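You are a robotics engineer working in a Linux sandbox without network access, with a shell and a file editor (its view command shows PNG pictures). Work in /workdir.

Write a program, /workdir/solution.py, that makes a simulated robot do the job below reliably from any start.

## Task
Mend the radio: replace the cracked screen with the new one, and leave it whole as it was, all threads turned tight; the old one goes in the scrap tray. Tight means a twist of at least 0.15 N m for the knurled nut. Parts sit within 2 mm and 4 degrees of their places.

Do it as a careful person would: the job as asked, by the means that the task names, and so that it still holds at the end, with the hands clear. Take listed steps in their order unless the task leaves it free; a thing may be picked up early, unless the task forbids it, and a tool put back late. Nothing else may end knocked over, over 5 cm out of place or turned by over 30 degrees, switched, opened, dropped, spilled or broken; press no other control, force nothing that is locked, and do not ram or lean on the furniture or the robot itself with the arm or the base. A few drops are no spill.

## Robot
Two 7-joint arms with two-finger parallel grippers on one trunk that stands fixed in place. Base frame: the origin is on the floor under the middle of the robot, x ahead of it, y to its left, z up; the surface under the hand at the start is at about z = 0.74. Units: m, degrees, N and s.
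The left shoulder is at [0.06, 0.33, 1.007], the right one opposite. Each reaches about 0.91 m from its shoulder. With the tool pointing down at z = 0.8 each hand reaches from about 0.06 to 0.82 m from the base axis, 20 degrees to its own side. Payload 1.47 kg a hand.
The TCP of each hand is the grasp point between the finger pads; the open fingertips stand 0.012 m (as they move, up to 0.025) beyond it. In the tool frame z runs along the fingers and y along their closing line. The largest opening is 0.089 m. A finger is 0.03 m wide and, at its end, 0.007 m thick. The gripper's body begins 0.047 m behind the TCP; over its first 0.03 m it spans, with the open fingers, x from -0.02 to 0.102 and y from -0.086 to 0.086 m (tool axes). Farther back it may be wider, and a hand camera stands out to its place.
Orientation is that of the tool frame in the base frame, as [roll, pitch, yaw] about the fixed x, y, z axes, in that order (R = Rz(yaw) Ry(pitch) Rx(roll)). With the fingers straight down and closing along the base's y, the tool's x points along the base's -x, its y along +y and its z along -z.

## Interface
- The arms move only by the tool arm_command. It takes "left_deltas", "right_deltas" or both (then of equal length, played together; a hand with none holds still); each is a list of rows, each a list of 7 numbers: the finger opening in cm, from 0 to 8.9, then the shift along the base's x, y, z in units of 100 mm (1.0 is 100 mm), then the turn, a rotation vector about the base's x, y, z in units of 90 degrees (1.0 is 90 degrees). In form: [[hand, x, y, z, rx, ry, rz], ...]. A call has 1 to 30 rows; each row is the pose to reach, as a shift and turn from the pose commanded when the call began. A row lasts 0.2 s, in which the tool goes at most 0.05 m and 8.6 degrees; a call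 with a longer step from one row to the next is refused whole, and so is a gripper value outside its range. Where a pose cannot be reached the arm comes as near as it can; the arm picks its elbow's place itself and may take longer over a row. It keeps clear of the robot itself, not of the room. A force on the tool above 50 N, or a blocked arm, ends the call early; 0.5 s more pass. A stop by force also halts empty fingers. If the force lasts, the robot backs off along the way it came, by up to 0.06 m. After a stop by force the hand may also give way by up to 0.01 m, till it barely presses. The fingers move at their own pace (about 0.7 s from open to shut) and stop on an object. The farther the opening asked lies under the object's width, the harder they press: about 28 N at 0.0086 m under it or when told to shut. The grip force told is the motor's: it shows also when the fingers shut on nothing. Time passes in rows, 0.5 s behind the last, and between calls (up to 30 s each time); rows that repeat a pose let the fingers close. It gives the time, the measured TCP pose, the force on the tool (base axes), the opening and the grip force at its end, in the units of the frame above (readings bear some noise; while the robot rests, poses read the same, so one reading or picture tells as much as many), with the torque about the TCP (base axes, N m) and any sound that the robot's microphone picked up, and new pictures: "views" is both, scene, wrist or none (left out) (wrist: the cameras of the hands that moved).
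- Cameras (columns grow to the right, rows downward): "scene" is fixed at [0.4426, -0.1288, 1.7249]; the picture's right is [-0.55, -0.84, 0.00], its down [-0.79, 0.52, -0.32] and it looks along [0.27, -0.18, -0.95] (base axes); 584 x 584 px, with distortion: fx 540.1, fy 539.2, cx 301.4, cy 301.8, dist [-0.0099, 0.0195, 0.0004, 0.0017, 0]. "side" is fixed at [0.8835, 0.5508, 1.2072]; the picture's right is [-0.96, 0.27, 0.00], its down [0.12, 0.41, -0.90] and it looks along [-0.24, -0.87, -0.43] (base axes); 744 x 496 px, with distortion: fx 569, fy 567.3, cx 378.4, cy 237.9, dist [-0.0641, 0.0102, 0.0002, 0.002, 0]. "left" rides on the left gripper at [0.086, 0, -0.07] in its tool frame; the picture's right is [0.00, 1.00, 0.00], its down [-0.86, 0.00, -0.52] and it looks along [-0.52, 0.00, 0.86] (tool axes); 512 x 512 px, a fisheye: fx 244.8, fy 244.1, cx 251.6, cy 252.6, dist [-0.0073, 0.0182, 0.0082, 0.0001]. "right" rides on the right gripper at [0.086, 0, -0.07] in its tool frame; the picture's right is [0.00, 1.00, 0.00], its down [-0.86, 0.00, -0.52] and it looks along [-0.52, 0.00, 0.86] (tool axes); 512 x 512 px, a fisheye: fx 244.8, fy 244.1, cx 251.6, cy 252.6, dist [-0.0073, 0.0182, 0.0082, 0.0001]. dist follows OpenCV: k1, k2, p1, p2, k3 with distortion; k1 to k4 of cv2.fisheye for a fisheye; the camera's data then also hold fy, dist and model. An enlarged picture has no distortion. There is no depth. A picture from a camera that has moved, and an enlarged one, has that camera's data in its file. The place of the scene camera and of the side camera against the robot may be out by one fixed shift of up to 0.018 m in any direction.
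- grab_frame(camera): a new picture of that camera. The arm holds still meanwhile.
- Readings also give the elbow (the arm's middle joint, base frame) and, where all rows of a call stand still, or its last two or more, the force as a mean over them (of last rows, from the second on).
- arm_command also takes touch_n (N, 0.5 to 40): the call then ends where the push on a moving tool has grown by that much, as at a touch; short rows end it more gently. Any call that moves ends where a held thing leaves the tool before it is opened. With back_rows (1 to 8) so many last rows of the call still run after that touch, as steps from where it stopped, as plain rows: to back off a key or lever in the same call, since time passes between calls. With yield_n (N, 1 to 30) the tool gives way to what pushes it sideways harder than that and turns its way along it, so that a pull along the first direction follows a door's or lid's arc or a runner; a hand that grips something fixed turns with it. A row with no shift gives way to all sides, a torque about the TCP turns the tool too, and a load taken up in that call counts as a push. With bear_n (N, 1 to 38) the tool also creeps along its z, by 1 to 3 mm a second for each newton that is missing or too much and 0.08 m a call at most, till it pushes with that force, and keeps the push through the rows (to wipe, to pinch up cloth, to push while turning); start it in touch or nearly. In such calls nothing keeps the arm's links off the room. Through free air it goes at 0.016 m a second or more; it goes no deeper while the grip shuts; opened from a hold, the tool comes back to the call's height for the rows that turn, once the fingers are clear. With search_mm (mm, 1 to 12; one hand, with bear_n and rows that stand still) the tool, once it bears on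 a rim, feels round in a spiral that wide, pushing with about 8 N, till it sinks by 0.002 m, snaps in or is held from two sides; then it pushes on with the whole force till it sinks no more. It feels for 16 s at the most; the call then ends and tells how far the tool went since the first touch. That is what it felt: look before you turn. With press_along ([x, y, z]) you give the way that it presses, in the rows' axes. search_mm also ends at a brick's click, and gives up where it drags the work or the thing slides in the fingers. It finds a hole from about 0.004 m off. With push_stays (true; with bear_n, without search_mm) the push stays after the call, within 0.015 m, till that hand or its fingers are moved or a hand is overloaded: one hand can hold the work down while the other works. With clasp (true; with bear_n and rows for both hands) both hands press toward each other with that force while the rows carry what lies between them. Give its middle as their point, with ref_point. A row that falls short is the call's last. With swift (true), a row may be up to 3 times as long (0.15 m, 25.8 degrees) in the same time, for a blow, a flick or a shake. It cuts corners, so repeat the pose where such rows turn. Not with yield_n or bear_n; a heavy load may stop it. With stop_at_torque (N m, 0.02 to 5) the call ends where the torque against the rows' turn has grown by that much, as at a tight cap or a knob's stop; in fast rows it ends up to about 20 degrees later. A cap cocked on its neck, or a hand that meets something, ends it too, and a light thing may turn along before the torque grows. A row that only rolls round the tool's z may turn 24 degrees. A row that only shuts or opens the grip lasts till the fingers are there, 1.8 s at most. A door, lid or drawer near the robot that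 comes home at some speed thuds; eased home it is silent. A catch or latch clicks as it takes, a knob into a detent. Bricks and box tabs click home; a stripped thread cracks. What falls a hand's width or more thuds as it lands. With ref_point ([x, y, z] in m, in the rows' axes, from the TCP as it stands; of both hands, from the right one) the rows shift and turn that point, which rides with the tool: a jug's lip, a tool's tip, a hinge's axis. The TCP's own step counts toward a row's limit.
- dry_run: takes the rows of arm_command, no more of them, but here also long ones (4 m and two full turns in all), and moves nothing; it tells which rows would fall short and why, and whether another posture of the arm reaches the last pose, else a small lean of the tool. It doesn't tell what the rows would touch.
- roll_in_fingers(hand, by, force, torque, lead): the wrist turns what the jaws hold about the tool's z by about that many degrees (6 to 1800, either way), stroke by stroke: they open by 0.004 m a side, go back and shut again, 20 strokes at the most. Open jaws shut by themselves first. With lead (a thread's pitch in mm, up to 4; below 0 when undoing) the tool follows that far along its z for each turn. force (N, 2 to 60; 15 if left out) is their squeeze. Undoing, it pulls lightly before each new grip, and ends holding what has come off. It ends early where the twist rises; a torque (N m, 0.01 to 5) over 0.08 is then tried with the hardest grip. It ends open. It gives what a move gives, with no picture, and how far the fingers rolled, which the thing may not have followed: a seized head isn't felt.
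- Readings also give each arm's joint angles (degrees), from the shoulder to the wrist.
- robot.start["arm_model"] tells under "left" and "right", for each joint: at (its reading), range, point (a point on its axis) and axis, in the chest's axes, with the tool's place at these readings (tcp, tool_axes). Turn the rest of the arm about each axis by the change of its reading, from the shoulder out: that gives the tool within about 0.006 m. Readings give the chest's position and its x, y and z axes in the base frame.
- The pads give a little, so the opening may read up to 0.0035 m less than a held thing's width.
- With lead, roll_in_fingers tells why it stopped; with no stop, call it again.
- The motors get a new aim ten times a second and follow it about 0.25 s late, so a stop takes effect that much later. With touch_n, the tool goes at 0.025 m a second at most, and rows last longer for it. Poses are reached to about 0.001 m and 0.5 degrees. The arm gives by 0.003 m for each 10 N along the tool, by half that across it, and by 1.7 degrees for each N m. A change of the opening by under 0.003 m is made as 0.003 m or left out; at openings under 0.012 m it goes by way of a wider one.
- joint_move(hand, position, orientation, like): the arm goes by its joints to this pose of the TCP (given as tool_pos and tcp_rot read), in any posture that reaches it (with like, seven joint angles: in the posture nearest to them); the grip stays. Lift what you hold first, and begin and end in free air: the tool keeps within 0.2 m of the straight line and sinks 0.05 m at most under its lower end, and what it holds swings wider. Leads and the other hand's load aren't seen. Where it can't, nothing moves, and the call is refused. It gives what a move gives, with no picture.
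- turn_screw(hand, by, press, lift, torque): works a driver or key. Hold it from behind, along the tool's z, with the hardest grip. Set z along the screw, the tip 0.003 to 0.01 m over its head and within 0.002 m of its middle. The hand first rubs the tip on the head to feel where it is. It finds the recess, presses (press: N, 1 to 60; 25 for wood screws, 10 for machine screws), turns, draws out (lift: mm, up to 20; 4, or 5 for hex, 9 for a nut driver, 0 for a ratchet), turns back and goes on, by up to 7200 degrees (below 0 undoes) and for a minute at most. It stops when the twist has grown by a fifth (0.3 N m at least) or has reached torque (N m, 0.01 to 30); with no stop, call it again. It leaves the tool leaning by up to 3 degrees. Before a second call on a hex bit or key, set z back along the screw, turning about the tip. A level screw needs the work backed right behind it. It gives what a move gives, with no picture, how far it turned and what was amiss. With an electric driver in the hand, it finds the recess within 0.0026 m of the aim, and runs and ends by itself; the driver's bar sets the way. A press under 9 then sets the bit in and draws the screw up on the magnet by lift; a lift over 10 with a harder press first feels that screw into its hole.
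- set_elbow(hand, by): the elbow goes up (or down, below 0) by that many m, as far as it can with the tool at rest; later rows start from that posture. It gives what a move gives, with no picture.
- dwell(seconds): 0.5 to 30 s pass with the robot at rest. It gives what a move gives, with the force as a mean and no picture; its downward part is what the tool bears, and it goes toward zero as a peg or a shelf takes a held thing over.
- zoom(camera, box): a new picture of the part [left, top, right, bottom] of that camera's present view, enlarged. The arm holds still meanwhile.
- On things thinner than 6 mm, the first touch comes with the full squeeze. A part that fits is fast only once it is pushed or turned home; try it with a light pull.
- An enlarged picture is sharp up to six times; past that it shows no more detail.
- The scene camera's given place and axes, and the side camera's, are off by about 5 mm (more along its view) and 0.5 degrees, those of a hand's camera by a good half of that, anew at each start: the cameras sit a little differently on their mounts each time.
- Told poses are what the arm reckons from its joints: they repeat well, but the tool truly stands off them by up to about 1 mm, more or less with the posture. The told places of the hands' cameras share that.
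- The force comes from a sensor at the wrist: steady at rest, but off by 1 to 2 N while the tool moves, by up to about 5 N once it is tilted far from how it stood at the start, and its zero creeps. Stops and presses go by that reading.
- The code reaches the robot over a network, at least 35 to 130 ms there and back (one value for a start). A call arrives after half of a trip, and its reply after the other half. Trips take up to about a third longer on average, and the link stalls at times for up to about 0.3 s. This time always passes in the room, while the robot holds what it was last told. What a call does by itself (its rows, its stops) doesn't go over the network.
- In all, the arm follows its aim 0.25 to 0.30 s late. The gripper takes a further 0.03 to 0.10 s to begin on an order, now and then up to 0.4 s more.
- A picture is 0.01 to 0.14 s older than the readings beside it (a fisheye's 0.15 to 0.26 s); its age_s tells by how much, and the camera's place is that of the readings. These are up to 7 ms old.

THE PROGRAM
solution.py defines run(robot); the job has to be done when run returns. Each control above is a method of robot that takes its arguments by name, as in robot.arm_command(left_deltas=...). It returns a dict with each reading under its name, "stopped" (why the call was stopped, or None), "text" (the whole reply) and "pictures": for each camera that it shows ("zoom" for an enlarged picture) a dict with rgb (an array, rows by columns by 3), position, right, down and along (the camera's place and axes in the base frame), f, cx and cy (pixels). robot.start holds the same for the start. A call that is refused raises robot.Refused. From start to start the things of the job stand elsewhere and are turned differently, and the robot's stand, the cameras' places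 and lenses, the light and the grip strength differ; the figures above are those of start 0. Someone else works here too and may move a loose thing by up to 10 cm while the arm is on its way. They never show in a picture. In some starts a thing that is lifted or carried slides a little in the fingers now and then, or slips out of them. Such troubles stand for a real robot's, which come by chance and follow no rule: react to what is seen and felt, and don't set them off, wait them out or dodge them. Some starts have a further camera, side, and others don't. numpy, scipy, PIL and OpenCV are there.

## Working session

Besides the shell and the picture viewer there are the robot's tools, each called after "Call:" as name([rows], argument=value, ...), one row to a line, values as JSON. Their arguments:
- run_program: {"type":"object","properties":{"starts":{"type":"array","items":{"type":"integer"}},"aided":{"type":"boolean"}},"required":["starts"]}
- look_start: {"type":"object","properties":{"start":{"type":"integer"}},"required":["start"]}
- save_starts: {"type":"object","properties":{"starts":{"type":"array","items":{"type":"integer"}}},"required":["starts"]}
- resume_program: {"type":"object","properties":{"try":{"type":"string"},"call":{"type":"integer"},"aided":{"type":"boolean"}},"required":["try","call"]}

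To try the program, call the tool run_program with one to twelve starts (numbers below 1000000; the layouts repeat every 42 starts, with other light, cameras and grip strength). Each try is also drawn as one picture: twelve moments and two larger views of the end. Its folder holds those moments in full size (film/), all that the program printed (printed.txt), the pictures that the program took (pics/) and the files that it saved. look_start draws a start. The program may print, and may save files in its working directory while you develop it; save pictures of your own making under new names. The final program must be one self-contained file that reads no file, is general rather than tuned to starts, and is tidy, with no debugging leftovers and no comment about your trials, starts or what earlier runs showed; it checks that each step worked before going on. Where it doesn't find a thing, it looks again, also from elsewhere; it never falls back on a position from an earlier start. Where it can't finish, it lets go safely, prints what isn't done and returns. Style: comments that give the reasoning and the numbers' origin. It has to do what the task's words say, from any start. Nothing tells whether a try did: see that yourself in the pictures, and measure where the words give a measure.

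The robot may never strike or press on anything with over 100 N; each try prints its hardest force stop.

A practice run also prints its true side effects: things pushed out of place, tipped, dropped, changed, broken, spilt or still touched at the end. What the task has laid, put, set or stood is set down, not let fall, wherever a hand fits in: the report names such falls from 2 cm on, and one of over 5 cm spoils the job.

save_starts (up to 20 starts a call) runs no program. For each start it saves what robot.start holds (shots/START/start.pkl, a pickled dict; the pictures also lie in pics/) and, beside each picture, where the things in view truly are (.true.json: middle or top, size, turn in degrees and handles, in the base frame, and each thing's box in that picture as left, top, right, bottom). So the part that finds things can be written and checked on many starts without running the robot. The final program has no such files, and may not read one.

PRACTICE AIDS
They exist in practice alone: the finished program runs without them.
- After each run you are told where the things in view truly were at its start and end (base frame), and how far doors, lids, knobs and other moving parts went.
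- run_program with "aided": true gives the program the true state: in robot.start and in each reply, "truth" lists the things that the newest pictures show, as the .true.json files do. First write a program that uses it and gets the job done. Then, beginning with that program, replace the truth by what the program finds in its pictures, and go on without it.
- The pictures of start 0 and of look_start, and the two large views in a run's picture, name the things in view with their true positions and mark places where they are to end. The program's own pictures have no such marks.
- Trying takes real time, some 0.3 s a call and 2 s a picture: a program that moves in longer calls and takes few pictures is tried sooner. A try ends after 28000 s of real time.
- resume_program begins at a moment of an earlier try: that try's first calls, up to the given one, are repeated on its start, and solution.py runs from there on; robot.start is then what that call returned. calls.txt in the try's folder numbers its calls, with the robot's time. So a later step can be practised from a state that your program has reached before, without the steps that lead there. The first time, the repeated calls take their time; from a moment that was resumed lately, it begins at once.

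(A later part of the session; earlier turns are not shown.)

```bash
cd /workdir && cat build.sh && wc -l src/*.py dev/*.py && cat src/a_vision.py
```

```text
#!/bin/bash
# usage: build.sh [dev] [extra file]
cd /workdir
cat src/a_vision.py src/b_arm.py src/c_job.py > src/all.py
if [ "$1" = dev ]; then cat src/all.py dev/hook.py $2 > solution.py; else cp src/all.py solution.py; fi
python -c "import solution" && wc -l solution.py
   432 src/a_vision.py
  1368 src/all.py
   272 src/b_arm.py
   664 src/c_job.py
   292 dev/a_vision_old.py
    14 dev/col.py
    33 dev/col2.py
    12 dev/crack.py
     8 dev/crack2.py
    22 dev/e1.py
    17 dev/e10.py
    55 dev/e11.py
    20 dev/e12.py
    52 dev/e13.py
    18 dev/e2.py
    25 dev/e3.py
    25 dev/e4.py
    47 dev/e5.py
    36 dev/e6.py
    25 dev/e7.py
    19 dev/e8.py
    22 dev/e9.py
     9 dev/ed.py
    46 dev/geo.py
    36 dev/geo2.py
    26 dev/geo3.py
    11 dev/geo4.py
    25 dev/geo5.py
    15 dev/geo6.py
    88 dev/hook.py
    22 dev/inhand.py
    99 dev/lib0.py
    29 dev/lies.py
    23 dev/lies2.py
    10 dev/lies3.py
     7 dev/lies4.py
     9 dev/m1.py
    60 dev/match_try.py
    96 dev/mock.py
    14 dev/nutfit.py
    13 dev/nutpics.py
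    15 dev/ortho.py
    44 dev/q1.py
    24 dev/res.py
    13 dev/scores.py
    19 dev/scores2.py
    19 dev/scr.py
    10 dev/scr2.py
    20 dev/scr3.py
    44 dev/stud.py
    12 dev/t1.py
  4336 total
"""Mends the radio: takes it apart, scraps the cracked screen, fits the new one and screws it together again.

The order is that of the instruction sheet on the table, backward and then forward: two knurled nuts, face plate,
screen frame, screen. Things are found by their colour in wide pictures and then measured by fitting their edges in
enlarged pictures of the hand's camera. A part and its seat are measured by the same camera from the same place, so
that most errors of the arm and of the camera cancel. The right hand does the work; the left one only carries what
lies beyond the right one's reach.

Lengths are in metres and angles in degrees, unless a comment says otherwise.
"""
from contextlib import suppress
from functools import partial
from itertools import product

import cv2
import numpy as np
from numpy.linalg import inv, norm
from scipy.optimize import least_squares
from scipy.spatial.transform import Rotation

MM = 0.001
TABLE = 0.74  # the table's height, from the robot's description
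UP = np.array([0.0, 0.0, 1.0])
STILL = np.zeros(3)


# ---------------------------------------------------------------- poses (4 x 4 matrices)

def pose(x=0.0, y=0.0, z=0.0, yaw=0.0, pitch=0.0, roll=0.0):
    T = np.eye(4)
    T[:3, :3] = Rotation.from_euler('xyz', [roll, pitch, yaw], degrees=True).as_matrix()
    T[:3, 3] = x, y, z
    return T


def nudge(v):
    """The pose of a shift (m) and a rotation vector (rad)."""
    T = np.eye(4)
    T[:3, :3] = Rotation.from_rotvec(v[3:]).as_matrix()
    T[:3, 3] = v[:3]
    return T


def apply(T, points):
    return np.asarray(points) @ T[:3, :3].T + T[:3, 3]


def moved(T, shift, turn=STILL):
    """T shifted, and turned about its own origin by a rotation vector, both in base axes."""
    T = T.copy()
    T[:3, 3] += shift
    T[:3, :3] = Rotation.from_rotvec(turn, degrees=True).as_matrix() @ T[:3, :3]
    return T


def yaw_of(T):
    return np.degrees(np.arctan2(T[1, 0], T[0, 0]))


def level(T, z):
    """T laid level at the height z."""
    return pose(*T[:2, 3], z, yaw_of(T))


def wrap(degrees):
    return (degrees + 180) % 360 - 180


def rotvec(A, B):
    """The turn from pose A to pose B, in base axes."""
    return Rotation.from_matrix(B[:3, :3] @ A[:3, :3].T).as_rotvec(degrees=True)


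def distance(A, B):
    return norm(A[:3, 3] - B[:3, 3])


def angle(A, B):
    return norm(rotvec(A, B))


def lean(A, B):
    """The angle between the z axes of two poses."""
    return np.degrees(np.arccos(min(A[:3, 2] @ B[:3, 2], 1)))


# ---------------------------------------------------------------- what the things look like

# The paints, as log(R / G), log(B / G) and log(G) less those of the teal mat in the same picture: the light and the
# camera's colour cast drop out of that difference. 'board' is the green circuit board.
COLOURS = {'mat': (0, 0, 0), 'pale': (0.33, -0.04, 0.1), 'dark': (0.36, 0.03, -1.1), 'blue': (-0.1, 0.7, -0.5),
           'brass': (0.58, -0.75, -0.1), 'red': (1.5, 0, -1.05), 'board': (-0.3, -0.5, -0.4)}

# Mixes of R, G and B that are higher on each paint than on whatever lies next to it.
WHITE, BLACK = np.array([1.0, 0, 0]), np.array([0, -0.5, -0.5])
BLUE, BRASS, RED = np.array([0, -1.0, 1]), np.array([1.0, 0, -1]), np.array([1.0, -1, 0])
EITHER = np.array([0, 1.0, 0])  # for an edge that may be bright on either side


class Loop:
    """An edge of a thing: a level rounded rectangle (all in mm) with the paint `mix` inside, or outside of a hole.

    `others` are (inset, height) of further edges of the same wall; the one that stands out most makes the outline.
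    Of a `bare` loop only the side that faces away from the camera is used, as the near side shows too little."""

    def __init__(self, size, radius, z, mix, at=(0, 0), others=(), bare=False, hole=False):
        half = np.array(size) / 2 - radius
        points, normals = [], []
        for quarter, signs in enumerate([(1, 1), (-1, 1), (-1, -1), (1, -1)]):
            centre = at + half * signs
            count = int(radius * np.pi / 2)  # a point for each mm of a corner, and for each 1.5 mm of a side
            for turn in (quarter + (np.arange(count) + 0.5) / max(count, 1)) * np.pi / 2:
                normals.append(np.array([np.cos(turn), np.sin(turn)]))
                points.append(centre + radius * normals[-1])
            normal = np.round([np.cos((quarter + 1) * np.pi / 2), np.sin((quarter + 1) * np.pi / 2)])
            along, length = np.array([-normal[1], normal[0]]), 2 * half[quarter % 2]
            for s in np.linspace(1, length - 1, int(length / 1.5)):
                normals.append(normal)
                points.append(centre + radius * normal + s * along)
        self.points = np.c_[points, np.full(len(points), z)] * MM
        self.normals = np.c_[normals, np.zeros(len(points))]
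        self.levels = np.array([self.points] + [self.points - self.normals * inset * MM + UP * (height - z) * MM
                                                for inset, height in others])
        self.mix, self.bare, self.hole = -mix if hole else mix, bare, hole

    def outline(self, eye):
        """The points that stand out against the background as seen from `eye`, and which of them are of use."""
        ray, sign = self.levels - eye, -1 if self.hole else 1
        outermost = (sign * (ray * self.normals).sum(-1) / abs(ray[..., 2])).argmax(0)
        facing = sign * (ray[0] * self.normals).sum(-1) < 0
        return self.levels[outermost, np.arange(len(outermost))], ~(facing & self.bare)


def ring(diameter, z, mix, **more):
    return Loop((diameter, diameter), diameter / 2, z, mix, **more)


def wheel(head, diameter, boss, boss_diameter, mix):
    """The outline of a nut that stands on its rim, with its boss toward x. Its edges are upright circles."""
    loop = Loop((head, diameter), 0, diameter / 2, mix, at=(-boss / 2, 0))
    x, y, z = loop.points.T
    on_boss = (loop.normals[:, 0] > 0) & (abs(y) < boss_diameter / 2 * MM)
    x[on_boss] += boss * MM
    radius = np.where(on_boss, boss_diameter, diameter) / 2 * MM
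    loop.levels = np.array([np.c_[x, y * share, z + side * np.sqrt(radius ** 2 - (y * share) ** 2)]
                            for share in (0.999, 0.95, 0.85) for side in (-1, 1)])
    return loop


class Shape:
    """A thing's looks, with the origin in the middle of its underside.

    It looks the same after a turn by `period` (0: round). Its first `area` loops bound the face that has its colour.
    `posts` are loops that are not looked for, but that stand in the fingers' way."""

    def __init__(self, size, colour, period, area, loops, posts=()):
        self.size, self.colour, self.period = np.array(size) * MM, colour, period
        self.area, self.loops = loops[:area], loops
        self.tops = np.concatenate([loop.points for loop in (*loops, *posts)])
        self.top = loops[0].points[0, 2]
        self.radius = np.hypot(*self.size[:2]) / 2
        self.large = self.radius > 0.05

    def nearest(self, T, reference):
        """Of the poses that look the same as T, the one turned least from the reference."""
        turn = wrap(yaw_of(reference) - yaw_of(T))
        return T @ pose(yaw=round(turn / self.period) * self.period if self.period else turn)


# All sizes are measured on the things themselves. The radio's x runs from its left to its right stick, its y from
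# the screen to the handle.
PLATE = Shape((170, 150, 34), 'pale', 360, 4, [
    Loop((170, 150), 12, 16, WHITE, others=[(0, 0)]),
    Loop((45, 45), 0, 16, WHITE, at=(-46, 14), bare=True, hole=True),  # the windows for the sticks and the screen
    Loop((45, 45), 0, 16, WHITE, at=(46, 14), bare=True, hole=True),
    Loop((61, 41), 0, 16, WHITE, at=(0, -46), bare=True, hole=True)],
    posts=[Loop((14, 22), 0, 34, WHITE, at=(0, 4))])  # the lug to lift it by
BODY = Shape((170, 150, 66), 'dark', 360, 1, [
    Loop((170, 150), 12, 26, BLACK, bare=True),
    ring(38.2, 43.5, WHITE, at=(-46, 14)), ring(34, 43.5, WHITE, at=(-46, 14), hole=True),  # rings round the sticks
    ring(38.2, 43.5, WHITE, at=(46, 14)), ring(34, 43.5, WHITE, at=(46, 14), hole=True)],
    posts=[ring(10, 66, WHITE, at=(-46, 14)), ring(10, 66, WHITE, at=(46, 14)),  # sticks, studs and handle
           ring(6, 52, BRASS, at=(-64, -50)), ring(6, 52, BRASS, at=(64, -50)),
           Loop((90, 40), 10, 18, WHITE, at=(0, 95))])
FRAME = Shape((65, 45, 17.5), 'blue', 180, 2, [
    Loop((65, 45), 2, 12, BLUE, others=[(0, 0), (2.5, 17.5)]),
    Loop((47, 27), 0, 17.5, BLUE, others=[(0, 15)], hole=True)])
SCREEN = Shape((52, 32, 19), 'pale', 180, 1, [
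    Loop((45.9, 25.9), 0, 19, WHITE), Loop((52, 32), 0, 19, EITHER)])  # the window, and its dark but glossy bezel
NUT = Shape((24.5, 24.5, 14), 'brass', 0, 1, [
    ring(23.45, 14, BRASS, others=[(-0.33, 13.4)], bare=True), ring(6.6, 14, BRASS, hole=True)])
TRAY = Shape((130, 100, 25), 'red', 180, 1, [Loop((130, 100), 8, 25, RED, others=[(0, 0)])])

# How a part that has fallen may lie: upside down or on its edge. Quarter turns about y set it upright again.
TUMBLED = {
    FRAME: [Shape((45, 65, 17.5), 'blue', 180, 2, [
                Loop((45, 65), 2, 17.5, BLUE, others=[(0, 5.5), (2.5, 0)]),
                Loop((27, 47), 0, 0, BLUE, others=[(0, 2.5), (-3, 17.5)], hole=True)]),
            Shape((17.5, 65, 45), 'blue', 180, 1, [Loop((17.5, 65), 0, 45, BLUE, others=[(0, 0)])])],
    SCREEN: [Shape((32, 52, 19), 'pale', 180, 1, [Loop((32, 52), 0, 19, WHITE)]),
             Shape((19, 52, 32), 'pale', 180, 1, [Loop((19, 52), 0, 32, WHITE)])],
    NUT: [Shape((24.5, 24.5, 14), 'brass', 0, 1, [
              ring(23.8, 10, BRASS, bare=True), ring(6.6, 14, BRASS, hole=True)]),
          Shape((14, 24.5, 24.5), 'brass', 360, 1, [wheel(10, 24.5, 4, 13, BRASS)])]}


# ---------------------------------------------------------------- pictures

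def grid(centre, half, z, step):
    xs, ys = (c + np.arange(-round(h / step), round(h / step) + 1) * step for c, h in zip(centre, half))
    return np.stack(np.meshgrid(xs, ys, [z], indexing='ij'), -1)[:, :, 0]


class View:
    """A picture with its camera. Boxes in `blockers` (pose, low corner, high corner) hide what lies behind them."""

    def __init__(self, picture, camera=None, mat=None, blockers=()):
        self.picture, self.blockers = picture, blockers
        self.rgb = cv2.GaussianBlur(picture['rgb'].astype(np.float32), (0, 0), 0.7)  # against the grain
        told = np.array([picture[key] for key in ('right', 'down', 'along', 'position')]).T
        self.camera = np.r_[told, [[0, 0, 0, 1]]] if camera is None else camera
        self.mat = self.mat_tone() if mat is None else mat

    def mat_tone(self):
        """The mat's tone: it covers most of the table ahead of the robot, and has far less red than green."""
        points = grid((0.55, -0.05), (0.25, 0.45), TABLE, 5 * MM)
        tones = self.tones(points)[self.shows(points)]
        teal = tones[(tones[:, 0] < -0.2) & (abs(tones[:, 1]) < 0.25)]
        return np.median(teal if len(teal) > 100 else tones, axis=0)

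    def project(self, points):
        """Pixels of points in the base frame, by OpenCV's lens models."""
        camera, picture = self.camera, self.picture
        x, y, z = np.moveaxis((points - camera[:3, 3]) @ camera[:3, :3], -1, 0)
        k = picture.get('dist')
        if picture.get('model') == 'fisheye':
            r = np.maximum(np.hypot(x, y), 1e-9)
            t = np.arctan2(r, z)
            scale = t * np.polyval([k[3], k[2], k[1], k[0], 1], t * t) / r
            a, b = x * scale, y * scale
        else:
            a, b = x / np.maximum(z, 1e-6), y / np.maximum(z, 1e-6)
            if k is not None:
                r2 = np.minimum(a * a + b * b, 2)  # the polynomial would fold far points back into the picture
                scale = np.polyval([k[4], k[1], k[0], 1], r2)
                a, b = (a * scale + 2 * k[2] * a * b + k[3] * (r2 + 2 * a * a),
                        b * scale + 2 * k[3] * a * b + k[2] * (r2 + 2 * b * b))
        return np.stack([picture['cx'] + picture['f'] * a, picture['cy'] + picture.get('fy', picture['f']) * b], -1)

    def shows(self, points):
        """Which points lie in the picture and behind no blocker."""
        pixels = self.project(points)
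        seen = ((pixels > 2) & (pixels < np.array(self.rgb.shape[1::-1]) - 3)).all(-1)
        seen &= (points - self.camera[:3, 3]) @ self.camera[:3, 2] > 0
        for T, low, high in self.blockers:
            eye = apply(inv(T), self.camera[:3, 3])
            ray = apply(inv(T), points) - eye + 1e-12
            a, b = (low - eye) / ray, (high - eye) / ray
            enter, leave = np.minimum(a, b).max(-1), np.maximum(a, b).min(-1)
            seen &= ~((enter < leave) & (leave > 0) & (enter < 1))
        return seen

    def sample(self, pixels):
        pixels = pixels.astype(np.float32)
        return cv2.remap(self.rgb, pixels[..., 0], pixels[..., 1], cv2.INTER_LINEAR)

    def tones(self, points):
        """log(R / G), log(B / G) and log(G) at a grid of points."""
        logs = np.log(self.sample(self.project(points)) + 4)  # the 4 keeps the grain of black places small
        return np.stack([logs[..., 0] - logs[..., 1], logs[..., 2] - logs[..., 1], logs[..., 1]], -1)

    def colours(self, points):
        """The name of the colour at a grid of points, or '' where unseen. Brightness counts less, for the shadows."""
        tones = (self.tones(points) - self.mat)[..., None, :]
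        nearest = (((tones - list(COLOURS.values())) * [1, 1, 0.3]) ** 2).sum(-1).argmin(-1)
        return np.where(self.shows(points), np.array(list(COLOURS))[nearest], '')


def candidates(view, shape, z, centre, half, count):
    """Rough poses (score, pose), best first: where the shape's colour fills its face and not a 4 mm band round it."""
    step = 2 * MM if shape.large or max(half) > 0.2 else MM
    points = grid(centre, np.array(half) + shape.radius, z + shape.top, step)
    colours = view.colours(points)
    found = ((colours == shape.colour) + 0.4 * (colours == '')).astype(np.float32)  # unseen: neither for nor against
    n, band = int((shape.radius + 8 * MM) / step), np.ones((2 * round(4 * MM / step) + 1,) * 2, np.uint8)
    best, best_yaw = np.full(found.shape, -1.0), np.zeros(found.shape)
    for yaw in np.arange(0, shape.period or 1, 3 if shape.large else 6):
        inside, holes = np.zeros((2, 2 * n + 1, 2 * n + 1), np.uint8)
        for loop in shape.area:
            corners = np.round((apply(pose(yaw=yaw), loop.points)[:, 1::-1] / step + n) * 16).astype(np.int32)
            cv2.fillPoly(holes if loop.hole else inside, [corners], 1, shift=4)
        rim = cv2.dilate(inside, band) - inside + holes
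        inside -= holes
        score = cv2.filter2D(found, -1, inside / inside.sum() - rim / rim.sum(), borderType=cv2.BORDER_CONSTANT)
        best_yaw[score > best] = yaw
        best = np.maximum(best, score)
    result = []
    for _ in range(count):
        i, j = np.unravel_index(best.argmax(), best.shape)
        result.append((best[i, j], pose(*points[i, j, :2], z, best_yaw[i, j])))
        best[norm(points - points[i, j], axis=-1) < shape.radius] = -1
    return result


def match_edges(view, shape, T, span):
    """Looks across each visible edge point, `span` either way, for the strongest step of its paint.

    Returns the points in the thing's axes, their normals and found places in the picture, each step's contrast,
    and its distance from where it was expected."""
    eye = apply(inv(T), view.camera[:3, 3])
    points, normals, mixes = [], [], []
    for loop in shape.loops:
        outline, keep = loop.outline(eye)
        keep &= view.shows(apply(T, outline))
        points.append(outline[keep])
        normals.append(loop.normals[keep])
        mixes.append(np.tile(loop.mix, (keep.sum(), 1)))
    points, normals, mixes = map(np.concatenate, (points, normals, mixes))
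    if len(points) < 25:  # under half a nut's outline: too little to tell anything from
        return np.zeros((0, 3)), np.zeros((0, 2)), np.zeros((0, 2)), np.zeros(0), np.zeros(0)
    pixels = view.project(apply(T, points))
    outward = view.project(apply(T, points + normals * MM)) - pixels
    along = view.project(apply(T, points + np.cross(UP, normals) * MM)) - pixels
    across = along[:, ::-1] * [1, -1] / norm(along, axis=1, keepdims=True)
    scale = (across * outward).sum(1)
    across, scale = across * np.sign(scale)[:, None], abs(scale) / MM + 1e-9
    reach = np.clip(span * np.median(scale), 2, 100)

    # A profile in half pixels, averaged along the edge; the step is taken over 2 pixels, which covers the blur.
    steps = np.arange(-np.ceil(reach) - 2, np.ceil(reach) + 2.1, 0.5)
    lines = pixels[:, None] + across[:, None] * steps[:, None]
    rgb = sum(view.sample(lines + along[:, None] * s) for s in (-0.4, 0, 0.4)) / 3
    profile = (rgb * mixes[:, None]).sum(-1)
    fall = (profile[:, :-4] - profile[:, 4:]) / (rgb.mean((1, 2))[:, None] + 10)
    fall = np.where((mixes == EITHER).all(1)[:, None], abs(fall) * (span < 2 * MM), fall)  # from afar, any would do

    # Nearer steps are preferred, and a parabola through the peak places it between the samples.
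    steps, rows = steps[2:-2], np.arange(len(points))
    peak = (fall * np.exp(-0.5 * (steps / reach) ** 2))[:, 1:-1].argmax(1) + 1
    before, top, after = (fall[rows, peak + d] for d in (-1, 0, 1))
    offset = steps[peak] + 0.5 * np.clip(0.5 * (after - before) / np.maximum(2 * top - before - after, 1e-6), -1, 1)
    return points, across, pixels + across * offset[:, None], top, offset / scale


CONTRAST = 0.08  # the least step that counts as an edge, as a share of the brightness: well above the grain
SURE, LIKELY = 0.8, 0.6  # shares of the edges found: shadows and things in front cost a true fit up to a quarter

# How freely a fit may shift (mm) and turn (degrees) a thing along its own axes. Even a thing that lies on the table
# gets some play in height, since the tool stands off its told pose by up to 1 mm.
UNTILTED, ASKEW = (20, 20, 4, 0, 0, 10), (20, 20, 10, 10, 10, 10)
UNITS = np.array([MM] * 3 + [np.pi / 180] * 3)
FINE, NEAR, WIDE = (1.5, 1, 0.6), (4, 2, 1, 0.6), (8, 4, 2, 1, 0.6)  # mm, ever narrower searches for the edges


def fit(view, shape, T, play=UNTILTED, spans=NEAR):
    """Moves the shape onto the edges in the view. Returns the share of its edges that were found, and its pose."""
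    play = np.array(play) * UNITS * [1, 1, 1, 1, 1, shape.period > 0]
    x = np.zeros(6)
    for span in spans:
        points, across, found, contrast, _ = match_edges(view, shape, T @ nudge(x * play), span * MM)

        def misfit(x):
            return ((view.project(apply(T @ nudge(x * play), points)) - found) * across).sum(1)

        slope = np.stack([(misfit(x + 1e-3 * e) - misfit(x)) / 1e-3 for e in np.eye(6)], 1)
        for tolerance in (4 * span, 2 * span, span, span):  # pixels; matches that stay far off lose their weight
            error = misfit(x)
            weight = (contrast > CONTRAST) / (1 + (error / tolerance) ** 2) ** 2 / 4
            x -= np.linalg.solve(slope.T * weight @ slope + np.eye(6), slope.T * weight @ error + x)
    *_, contrast, offset = match_edges(view, shape, T @ nudge(x * play), MM)
    found = (contrast > CONTRAST) & (abs(offset) < 0.6 * MM)
    return found.mean() if len(found) else 0.0, T @ nudge(x * play)


def best_of(fits):
    return max(fits, key=lambda found: found[0], default=(0.0, None))


def refit(view, shape, T):
    """The best fit near T. A wide search alone may be drawn to a stronger edge nearby."""
    return best_of(fit(view, shape, T, UNTILTED, spans) for spans in (FINE, NEAR, WIDE))


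def recognise(view, shape, guess, half):
    """The best level fit of the shape within `half` of the guess."""
    best = refit(view, shape, guess)
    if best[0] < SURE:
        roughs = [T @ pose(yaw=flip) for _, T in candidates(view, shape, guess[2, 3], guess[:2, 3], (half, half), 2)
                  for flip in ((0, 180) if shape.period == 360 else (0,))]
        best = best_of([best, *(refit(view, shape, T) for T in roughs)])
    return best[0], shape.nearest(best[1], guess)


def fit_askew(view, shape, T, doubt):
    """A fit for a part that may have slid down or tilted. A tilt under `doubt` has to fit clearly better to count."""
    plain = best_of([refit(view, shape, T),
                     *(fit(view, shape, moved(T, -slide * MM * UP), UNTILTED, FINE) for slide in (2, 4, 6, 8))])
    tilted = best_of(fit(view, shape, plain[1], ASKEW, spans) for spans in (FINE, NEAR))
    best = tilted if tilted[0] > plain[0] + (0.1 if lean(T, tilted[1]) < doubt else -0.02) else plain
    if best[0] < SURE:  # a fit finds its way from some 10 degrees off, so steeper tilts need their own beginnings
        top = pose(z=shape.top)
        steep = best_of(fit(view, shape, P @ top @ pose(pitch=pitch, roll=roll) @ inv(top), ASKEW, WIDE)
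                        for P, pitch, roll in product((T, plain[1]), (0, -18, 18), (0, -18, 18)))
        best = steep if steep[0] > best[0] + 0.1 else best
    return best


def cracked(view, T):
    """Whether the screen at T shows the blots of the cracked one, which cover a third of its window.

    They are bluer than the mat, by 0.05 to 0.25 in log(B / G); a sound window is greener, by 0.04 to 0.12."""
    tones = view.tones(apply(T, grid((0, 0), (20 * MM, 10 * MM), SCREEN.top, MM))) - view.mat
    darkest = tones[tones[..., 2] <= np.percentile(tones[..., 2], 15)]
    return np.median(darkest[:, 1]) > 0


def camera_seat(sightings, z):
    """How the camera truly sits on the hand, from (told camera, seen pose) of one level thing at the height z.

    The thing must come out at the same place however the hand is rolled. Returns the camera's correction in its own
    axes, and the worst misfit in units of what a sighting is good for (0.25 mm, 0.12 degrees)."""
    play = np.array([3, 3, 3, 0.4, 0.4, 0.4]) * UNITS  # the mount's tolerance, from the robot's description
    first = sightings[0][1]

    def misfit(x):
        true = pose(first[0, 3] + x[6] * MM, first[1, 3] + x[7] * MM, z, yaw_of(first) + x[8])
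        seen = [camera @ nudge(x[:6] * play) @ inv(camera) @ T for camera, T in sightings]
        errors = [np.r_[(T - true)[:3, 3] / (0.25 * MM), rotvec(true, T) / 0.12] for T in seen]
        return np.concatenate([x[:6], *errors])

    result = least_squares(misfit, np.zeros(9))
    return nudge(result.x[:6] * play), abs(result.fun).max()
```

```bash
cd /workdir && cat src/b_arm.py
```

```text
# ---------------------------------------------------------------- one arm

class Trouble(Exception):
    """A step went wrong; a fresh look and another try may mend it."""


# From the robot's description: the camera in the tool's axes, and how far the fingertips stand beyond the TCP at
# the openings used here.
CAMERA = pose(0.086, 0, -0.07, 90, 0, -31.2)
TIP = 0.024
CLEAR = TABLE + BODY.size[2] + 0.01  # fingertips and parts travel 1 cm over the sticks, the highest things about
ROOM = 17 * MM  # the fingers open by that much more than a thing's width: enough for a rough pose, and yet slim
HIGH = 0.97  # the TCP's height for wide pictures and for swinging the elbow round


def hand(x, y, z, yaw, tilt=0.0):
    """The tool pointing down, camera toward `yaw`, with the fingertips swung that way by `tilt`."""
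    return pose(x, y, z, yaw, -tilt, 180)


def hand_boxes(tool, opening):
    """Boxes (pose, low corner, high corner) round the gripper's body, and round each finger's pad and linkage."""
    gap = opening / 2 - MM
    boxes = [(tool, np.array([-0.04, -0.086, -0.15]), np.array([0.04, 0.086, -0.047]))]
    for T in (tool, tool @ pose(yaw=180)):
        boxes += [(T, np.array([-0.017, gap, -0.03]), np.array([0.017, gap + 0.015, 0.026])),
                  (T, np.array([-0.02, gap, -0.07]), np.array([0.02, gap + 0.041, -0.008]))]
    return boxes


class Arm:
    """An arm with its camera. `aim` is the commanded pose; a held `part` lies at `held` in the tool's axes."""

    def __init__(self, robot, readings, side):
        self.robot, self.readings, self.side = robot, readings, side
        self.sense = 1 if side == 'left' else -1  # the arms are mirror images
        self.shoulder = pose(0.06, 0.33 * self.sense, 1.007)
        self.aim, self.opening = self.tool, min(self.read('grip_width'), 0.089)
        self.part = self.held = self.width = self.idle_force = self.idle_twist = None
        self.mount = np.eye(4)
        self.first_view = View(robot.start['pictures'][side], self.camera, None, hand_boxes(self.tool, self.opening))

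    def read(self, name):
        return self.readings[f'{self.side}_{name}']

    @property
    def tool(self):
        return pose(*self.read('tool_pos'), *self.read('tcp_rot')[::-1])

    @property
    def camera(self):
        return self.tool @ CAMERA @ self.mount

    @property
    def wrist(self):
        """The last joint, which goes to 175 degrees either way. At 0 the camera points away from the shoulder."""
        return self.read('joint angles')[6]

    # ------------------------------------------------------------ where it can go

    def outward(self, T):
        """The direction from the shoulder to T."""
        x, y = (T - self.shoulder)[:2, 3]
        return np.degrees(np.arctan2(y, x))

    def reaches(self, T):
        """Whether the tool gets to T with the elbow and the last joint short of their ends, and not across the chest.

        By the arm's model the wrist's middle lies 0.247 m behind the TCP and 0.076 m off the tool's axis, and at
        most 0.65 m from the shoulder."""
        arm = self.shoulder[:3, 3] - apply(T, [0, 0, -0.247])
        axial = arm @ T[:3, 2]
        stretch = np.hypot(axial, np.sqrt(max(arm @ arm - axial ** 2, 0)) - 0.076)
        return stretch < 0.635 and abs(wrap(yaw_of(T) - self.outward(T))) < 150 and self.sense * T[1, 3] > -0.25

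    def above(self, T, held=None):
        """T, raised if need be till the fingertips (4 mm lower when tilted) and the held part pass over the radio."""
        held = self.held if held is None else held
        lowest = T[2, 3] - TIP - 4 * MM
        if held is not None:
            lowest = min(lowest, (T @ held)[2, 3])
        return moved(T, UP * max(CLEAR - lowest, 0))

    def serves(self, grasp, T):
        """Whether it can pick up or set down a part at T with this grasp."""
        return self.reaches(T @ grasp) and self.reaches(self.above(T @ grasp, inv(grasp)))

    def vantage(self, T):
        """A pose that looks toward T from high up and short of the instruction sheet, which leans behind the things."""
        away, outward = norm((T - self.shoulder)[:2, 3]), self.outward(T)
        out = min(away, 0.55)
        x, y, _ = apply(self.shoulder @ pose(yaw=outward), [out, 0, 0])
        return hand(x, y, HIGH, outward, np.degrees(np.arctan2(away - out, HIGH - TABLE)))

    def viewpoint(self, shape, T):
        """A near pose that shows the shape whole and clear of the fingers, tilted only as the reach asks, or None."""
        back, height = (0.015, 0.14) if shape.large else (0.04, 0.09)
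        for tilt in range(0, 61, 5):
            P = hand(*T[:2, 3], T[2, 3] + shape.top, self.outward(T), tilt) @ pose(-back, 0, -height)
            P = P @ pose(z=(P - self.above(P))[2, 3] / np.cos(np.radians(tilt)))
            if self.reaches(P):
                return P
        return None

    # ------------------------------------------------------------ moving

    def note(self, reply):
        """Takes in a reply. The pads give by 3.5 mm at most, so fingers that are shut further hold nothing."""
        self.readings.update(reply)
        stopped = reply['stopped'] or ''
        if self.part and ('left the tool' in stopped or self.read('grip_width') < self.width - 4 * MM):
            part, self.part = self.part, None
            part.pose, part.lost, self.held, self.aim = self.tool @ self.held, True, None, self.tool
            raise Trouble(f'the {part.name} slipped out of the fingers')
        return stopped

    def send(self, steps, **options):
        """Plays (shift, turn) steps from the commanded pose and keeps track of it. Returns why it stopped early."""
        rows = [np.r_[100 * self.opening, 10 * shift, turn / 90].tolist() for shift, turn in steps]
        stopped = self.note(self.robot.arm_command(**{f'{self.side}_deltas': rows}, **options))
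        shift, turn = steps[-1]
        if "row's line" in stopped and shift.any():  # after a touch the aim stays on the line, as far as the tool got
            self.aim = moved(self.aim, shift * ((self.tool - self.aim)[:3, 3] @ shift) / (shift @ shift))
        elif stopped or 'bear_n' in options:
            self.aim = self.tool
        else:
            self.aim = moved(self.aim, shift, turn)
        return stopped

    def move(self, T, step=0.04, rest=0, spin=0.0, **options):
        """Goes straight to T, turning by `spin` about the vertical on the way, and rests there for some rows.

        A row may turn by 8.6 degrees, and 22 rows of 8 keep a call's rotation vectors under half a turn."""
        start = self.aim
        shift, turn = (T - start)[:3, 3], rotvec(start, moved(T, STILL, -spin * UP))
        count = int(max(norm(shift) / step, (abs(spin) + norm(turn)) / 8)) + 1
        shares = np.r_[np.arange(1, count + 1) / count, np.ones(rest)]
        path = [moved(moved(start, shift * s, turn * s), STILL, spin * s * UP) for s in shares]
        for first in range(0, len(path), 22):
            steps = [((P - self.aim)[:3, 3], rotvec(self.aim, P)) for P in path[first:first + 22]]
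            stopped = self.send(steps, **options)
            if stopped:
                return stopped
        return ''

    def rise(self, height, **options):
        return self.move(moved(self.aim, UP * height), **options)

    def travel(self, T):
        """Goes to T, spinning whichever way round the last joint allows. Returns whether it got there."""
        spin = wrap(yaw_of(T) - yaw_of(self.aim))
        wrist = self.wrist + self.sense * (spin - self.outward(T) + self.outward(self.aim))
        if abs(wrist) > 180:
            spin -= self.sense * np.sign(wrist) * 360
        if self.move(T, step=0.025 if self.part else 0.04, rest=3, spin=spin):
            raise Trouble(f'the {self.side} arm met something on its way')
        # Poses are reached to about 1 mm and 0.5 degrees. Such a miss is mostly scatter, so only a third of it is
        # taken into the aim; a larger one means that the arm fell short.
        there = distance(T, self.tool) < 2 * MM and angle(T, self.tool) < 1.5
        self.aim = moved(T, 0.3 * (self.tool - T)[:3, 3], 0.3 * rotvec(T, self.tool)) if there else self.tool
        return there

    def twisted(self):
        """Near the shoulder the upper arm stands upright, and the arm may leave there with its elbow swung aside."""
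        _, leaning, rolled, *_ = self.read('joint angles')
        return abs(leaning) > 30 and abs(rolled) > 80

    def untwist(self):
        """Brings the elbow back on top by a move of the joints, high over the table since the tool may sag in it."""
        position = [0.5, 0.3 * self.sense, HIGH]
        self.travel(hand(*position, 0))
        with suppress(self.robot.Refused):  # then the arm goes on as it is
            self.note(self.robot.joint_move(hand=self.side, position=position, orientation=[180, 0, 0],
                                            like=[0, 0, 0, 115, 0, 65, 0]))
        self.aim = self.tool

    def go(self, T):
        """Gets clear of the things on the table, travels to T and settles there."""
        clear = self.above(self.aim)
        if clear[2, 3] > self.aim[2, 3] + 3 * MM:
            self.move(clear, step=0.015)
        at_leisure = not self.part and distance(self.aim, T) > 0.05 and T[2, 3] <= HIGH
        if (self.travel(T) or self.travel(T)) and not (at_leisure and self.twisted()):
            return
        self.untwist()
        if not (self.travel(T) or self.travel(T)):
            raise Trouble(f'the {self.side} arm did not get where it was sent')

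    def lower(self, T, force, step):
        """Goes down to T. Returns False if it meets something: twice at one height, as the moving sensor is noisy."""
        height = np.inf
        while self.move(T, step=step, touch_n=force):
            if self.tool[2, 3] > height - 1.5 * MM:
                return False
            height = self.tool[2, 3]
        return True

    def feel_down(self, T, start, force):
        """Lowers a held part briskly till `start` over T, then gently till it touches or is 8 mm under T."""
        if self.lower(moved(T, start * UP), 4, 5 * MM):
            self.lower(moved(T, -8 * MM * UP), force, 2 * MM)

    def roll(self, degrees, per_row=23.9, **options):
        """Turns about the tool's axis, anticlockwise as seen from above; such a row may turn by 24 degrees."""
        count, axis = int(abs(degrees) / per_row) + 1, -self.aim[:3, 2]
        return self.send([(STILL, axis * degrees * (i + 1) / count) for i in range(count)], **options)

    def wind(self, wrist):
        """Rolls till the last joint is at about this angle; the other joints take on some 8 % of a roll."""
        self.roll(self.sense * (wrist - self.wrist) / 0.92)

    # ------------------------------------------------------------ the fingers

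    def set_fingers(self, opening):
        self.opening = opening
        self.send([(STILL, STILL)])

    def open_for(self, width):
        """Has the fingers open, with the next move, for something that wide."""
        self.width, self.opening = width, width + ROOM

    def open(self):
        self.set_fingers(self.width + ROOM)

    def shut_on(self, part):
        """Shuts the fingers, noting the sensor's zero first, since it creeps."""
        self.idle_force, self.idle_twist = self.read('ft_force')[2], self.read('moment')[2]
        self.set_fingers(0.0)
        if abs(self.read('grip_width') - self.width) > 3.5 * MM:
            self.open()
            raise Trouble(f'the fingers did not shut on the {part.name}')

    def hold(self, part):
        """Lifts the part that the fingers are shut on, slowly, so that it comes off its studs or out of its well."""
        self.part, self.held, part.fitted = part, inv(self.tool) @ part.pose, False
        self.move(self.above(self.aim), step=8 * MM)

    def let_go(self):
        part, self.part = self.part, None
        part.pose, self.held = self.tool @ self.held, None
        self.open()

    def tug(self):
        """Pulls on a nut, by 3 mm and by 3 more. Returns whether it is fast: a free one weighs under 0.5 N."""
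        start = self.aim
        for _ in range(2):
            self.rise(3 * MM, rest=2)
            if self.read('ft_force')[2] < self.idle_force - 1.7:
                self.move(start)
                return True
        return False

    # ------------------------------------------------------------ the camera

    def view(self, shape=None, T=None, margin=15 * MM, past_part=True):
        """A picture from the hand's camera, enlarged round the shape at T if one is given."""
        blockers, first = hand_boxes(self.tool, self.read('grip_width')), self.first_view
        if self.part and past_part:
            size = self.part.shape.size * [0.5, 0.5, 1] + 2 * MM
            blockers.append((self.tool @ self.held, size * [-1, -1, 0], size))
        if shape is None:
            picture = self.robot.grab_frame(camera=self.side)['pictures'][self.side]
        else:
            # The box keeps off the fisheye's rim, and is at least a sixth of its 512 pixels: more is no sharper.
            rim = np.concatenate([loop.levels + loop.normals * margin for loop in shape.loops], None).reshape(-1, 3)
            pixels = np.clip(View(first.picture, self.camera, first.mat).project(apply(T, rim)), 50, 462)
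            middle, half = (pixels.max(0) + pixels.min(0)) / 2, max(np.ptp(pixels, axis=0).max() / 2, 43)
            box = np.clip(np.r_[middle - half, middle + half], 0, 512).astype(int).tolist()
            picture = self.robot.zoom(camera=self.side, box=box)['pictures']['zoom']
        return View(picture, self.camera, first.mat, blockers)
```

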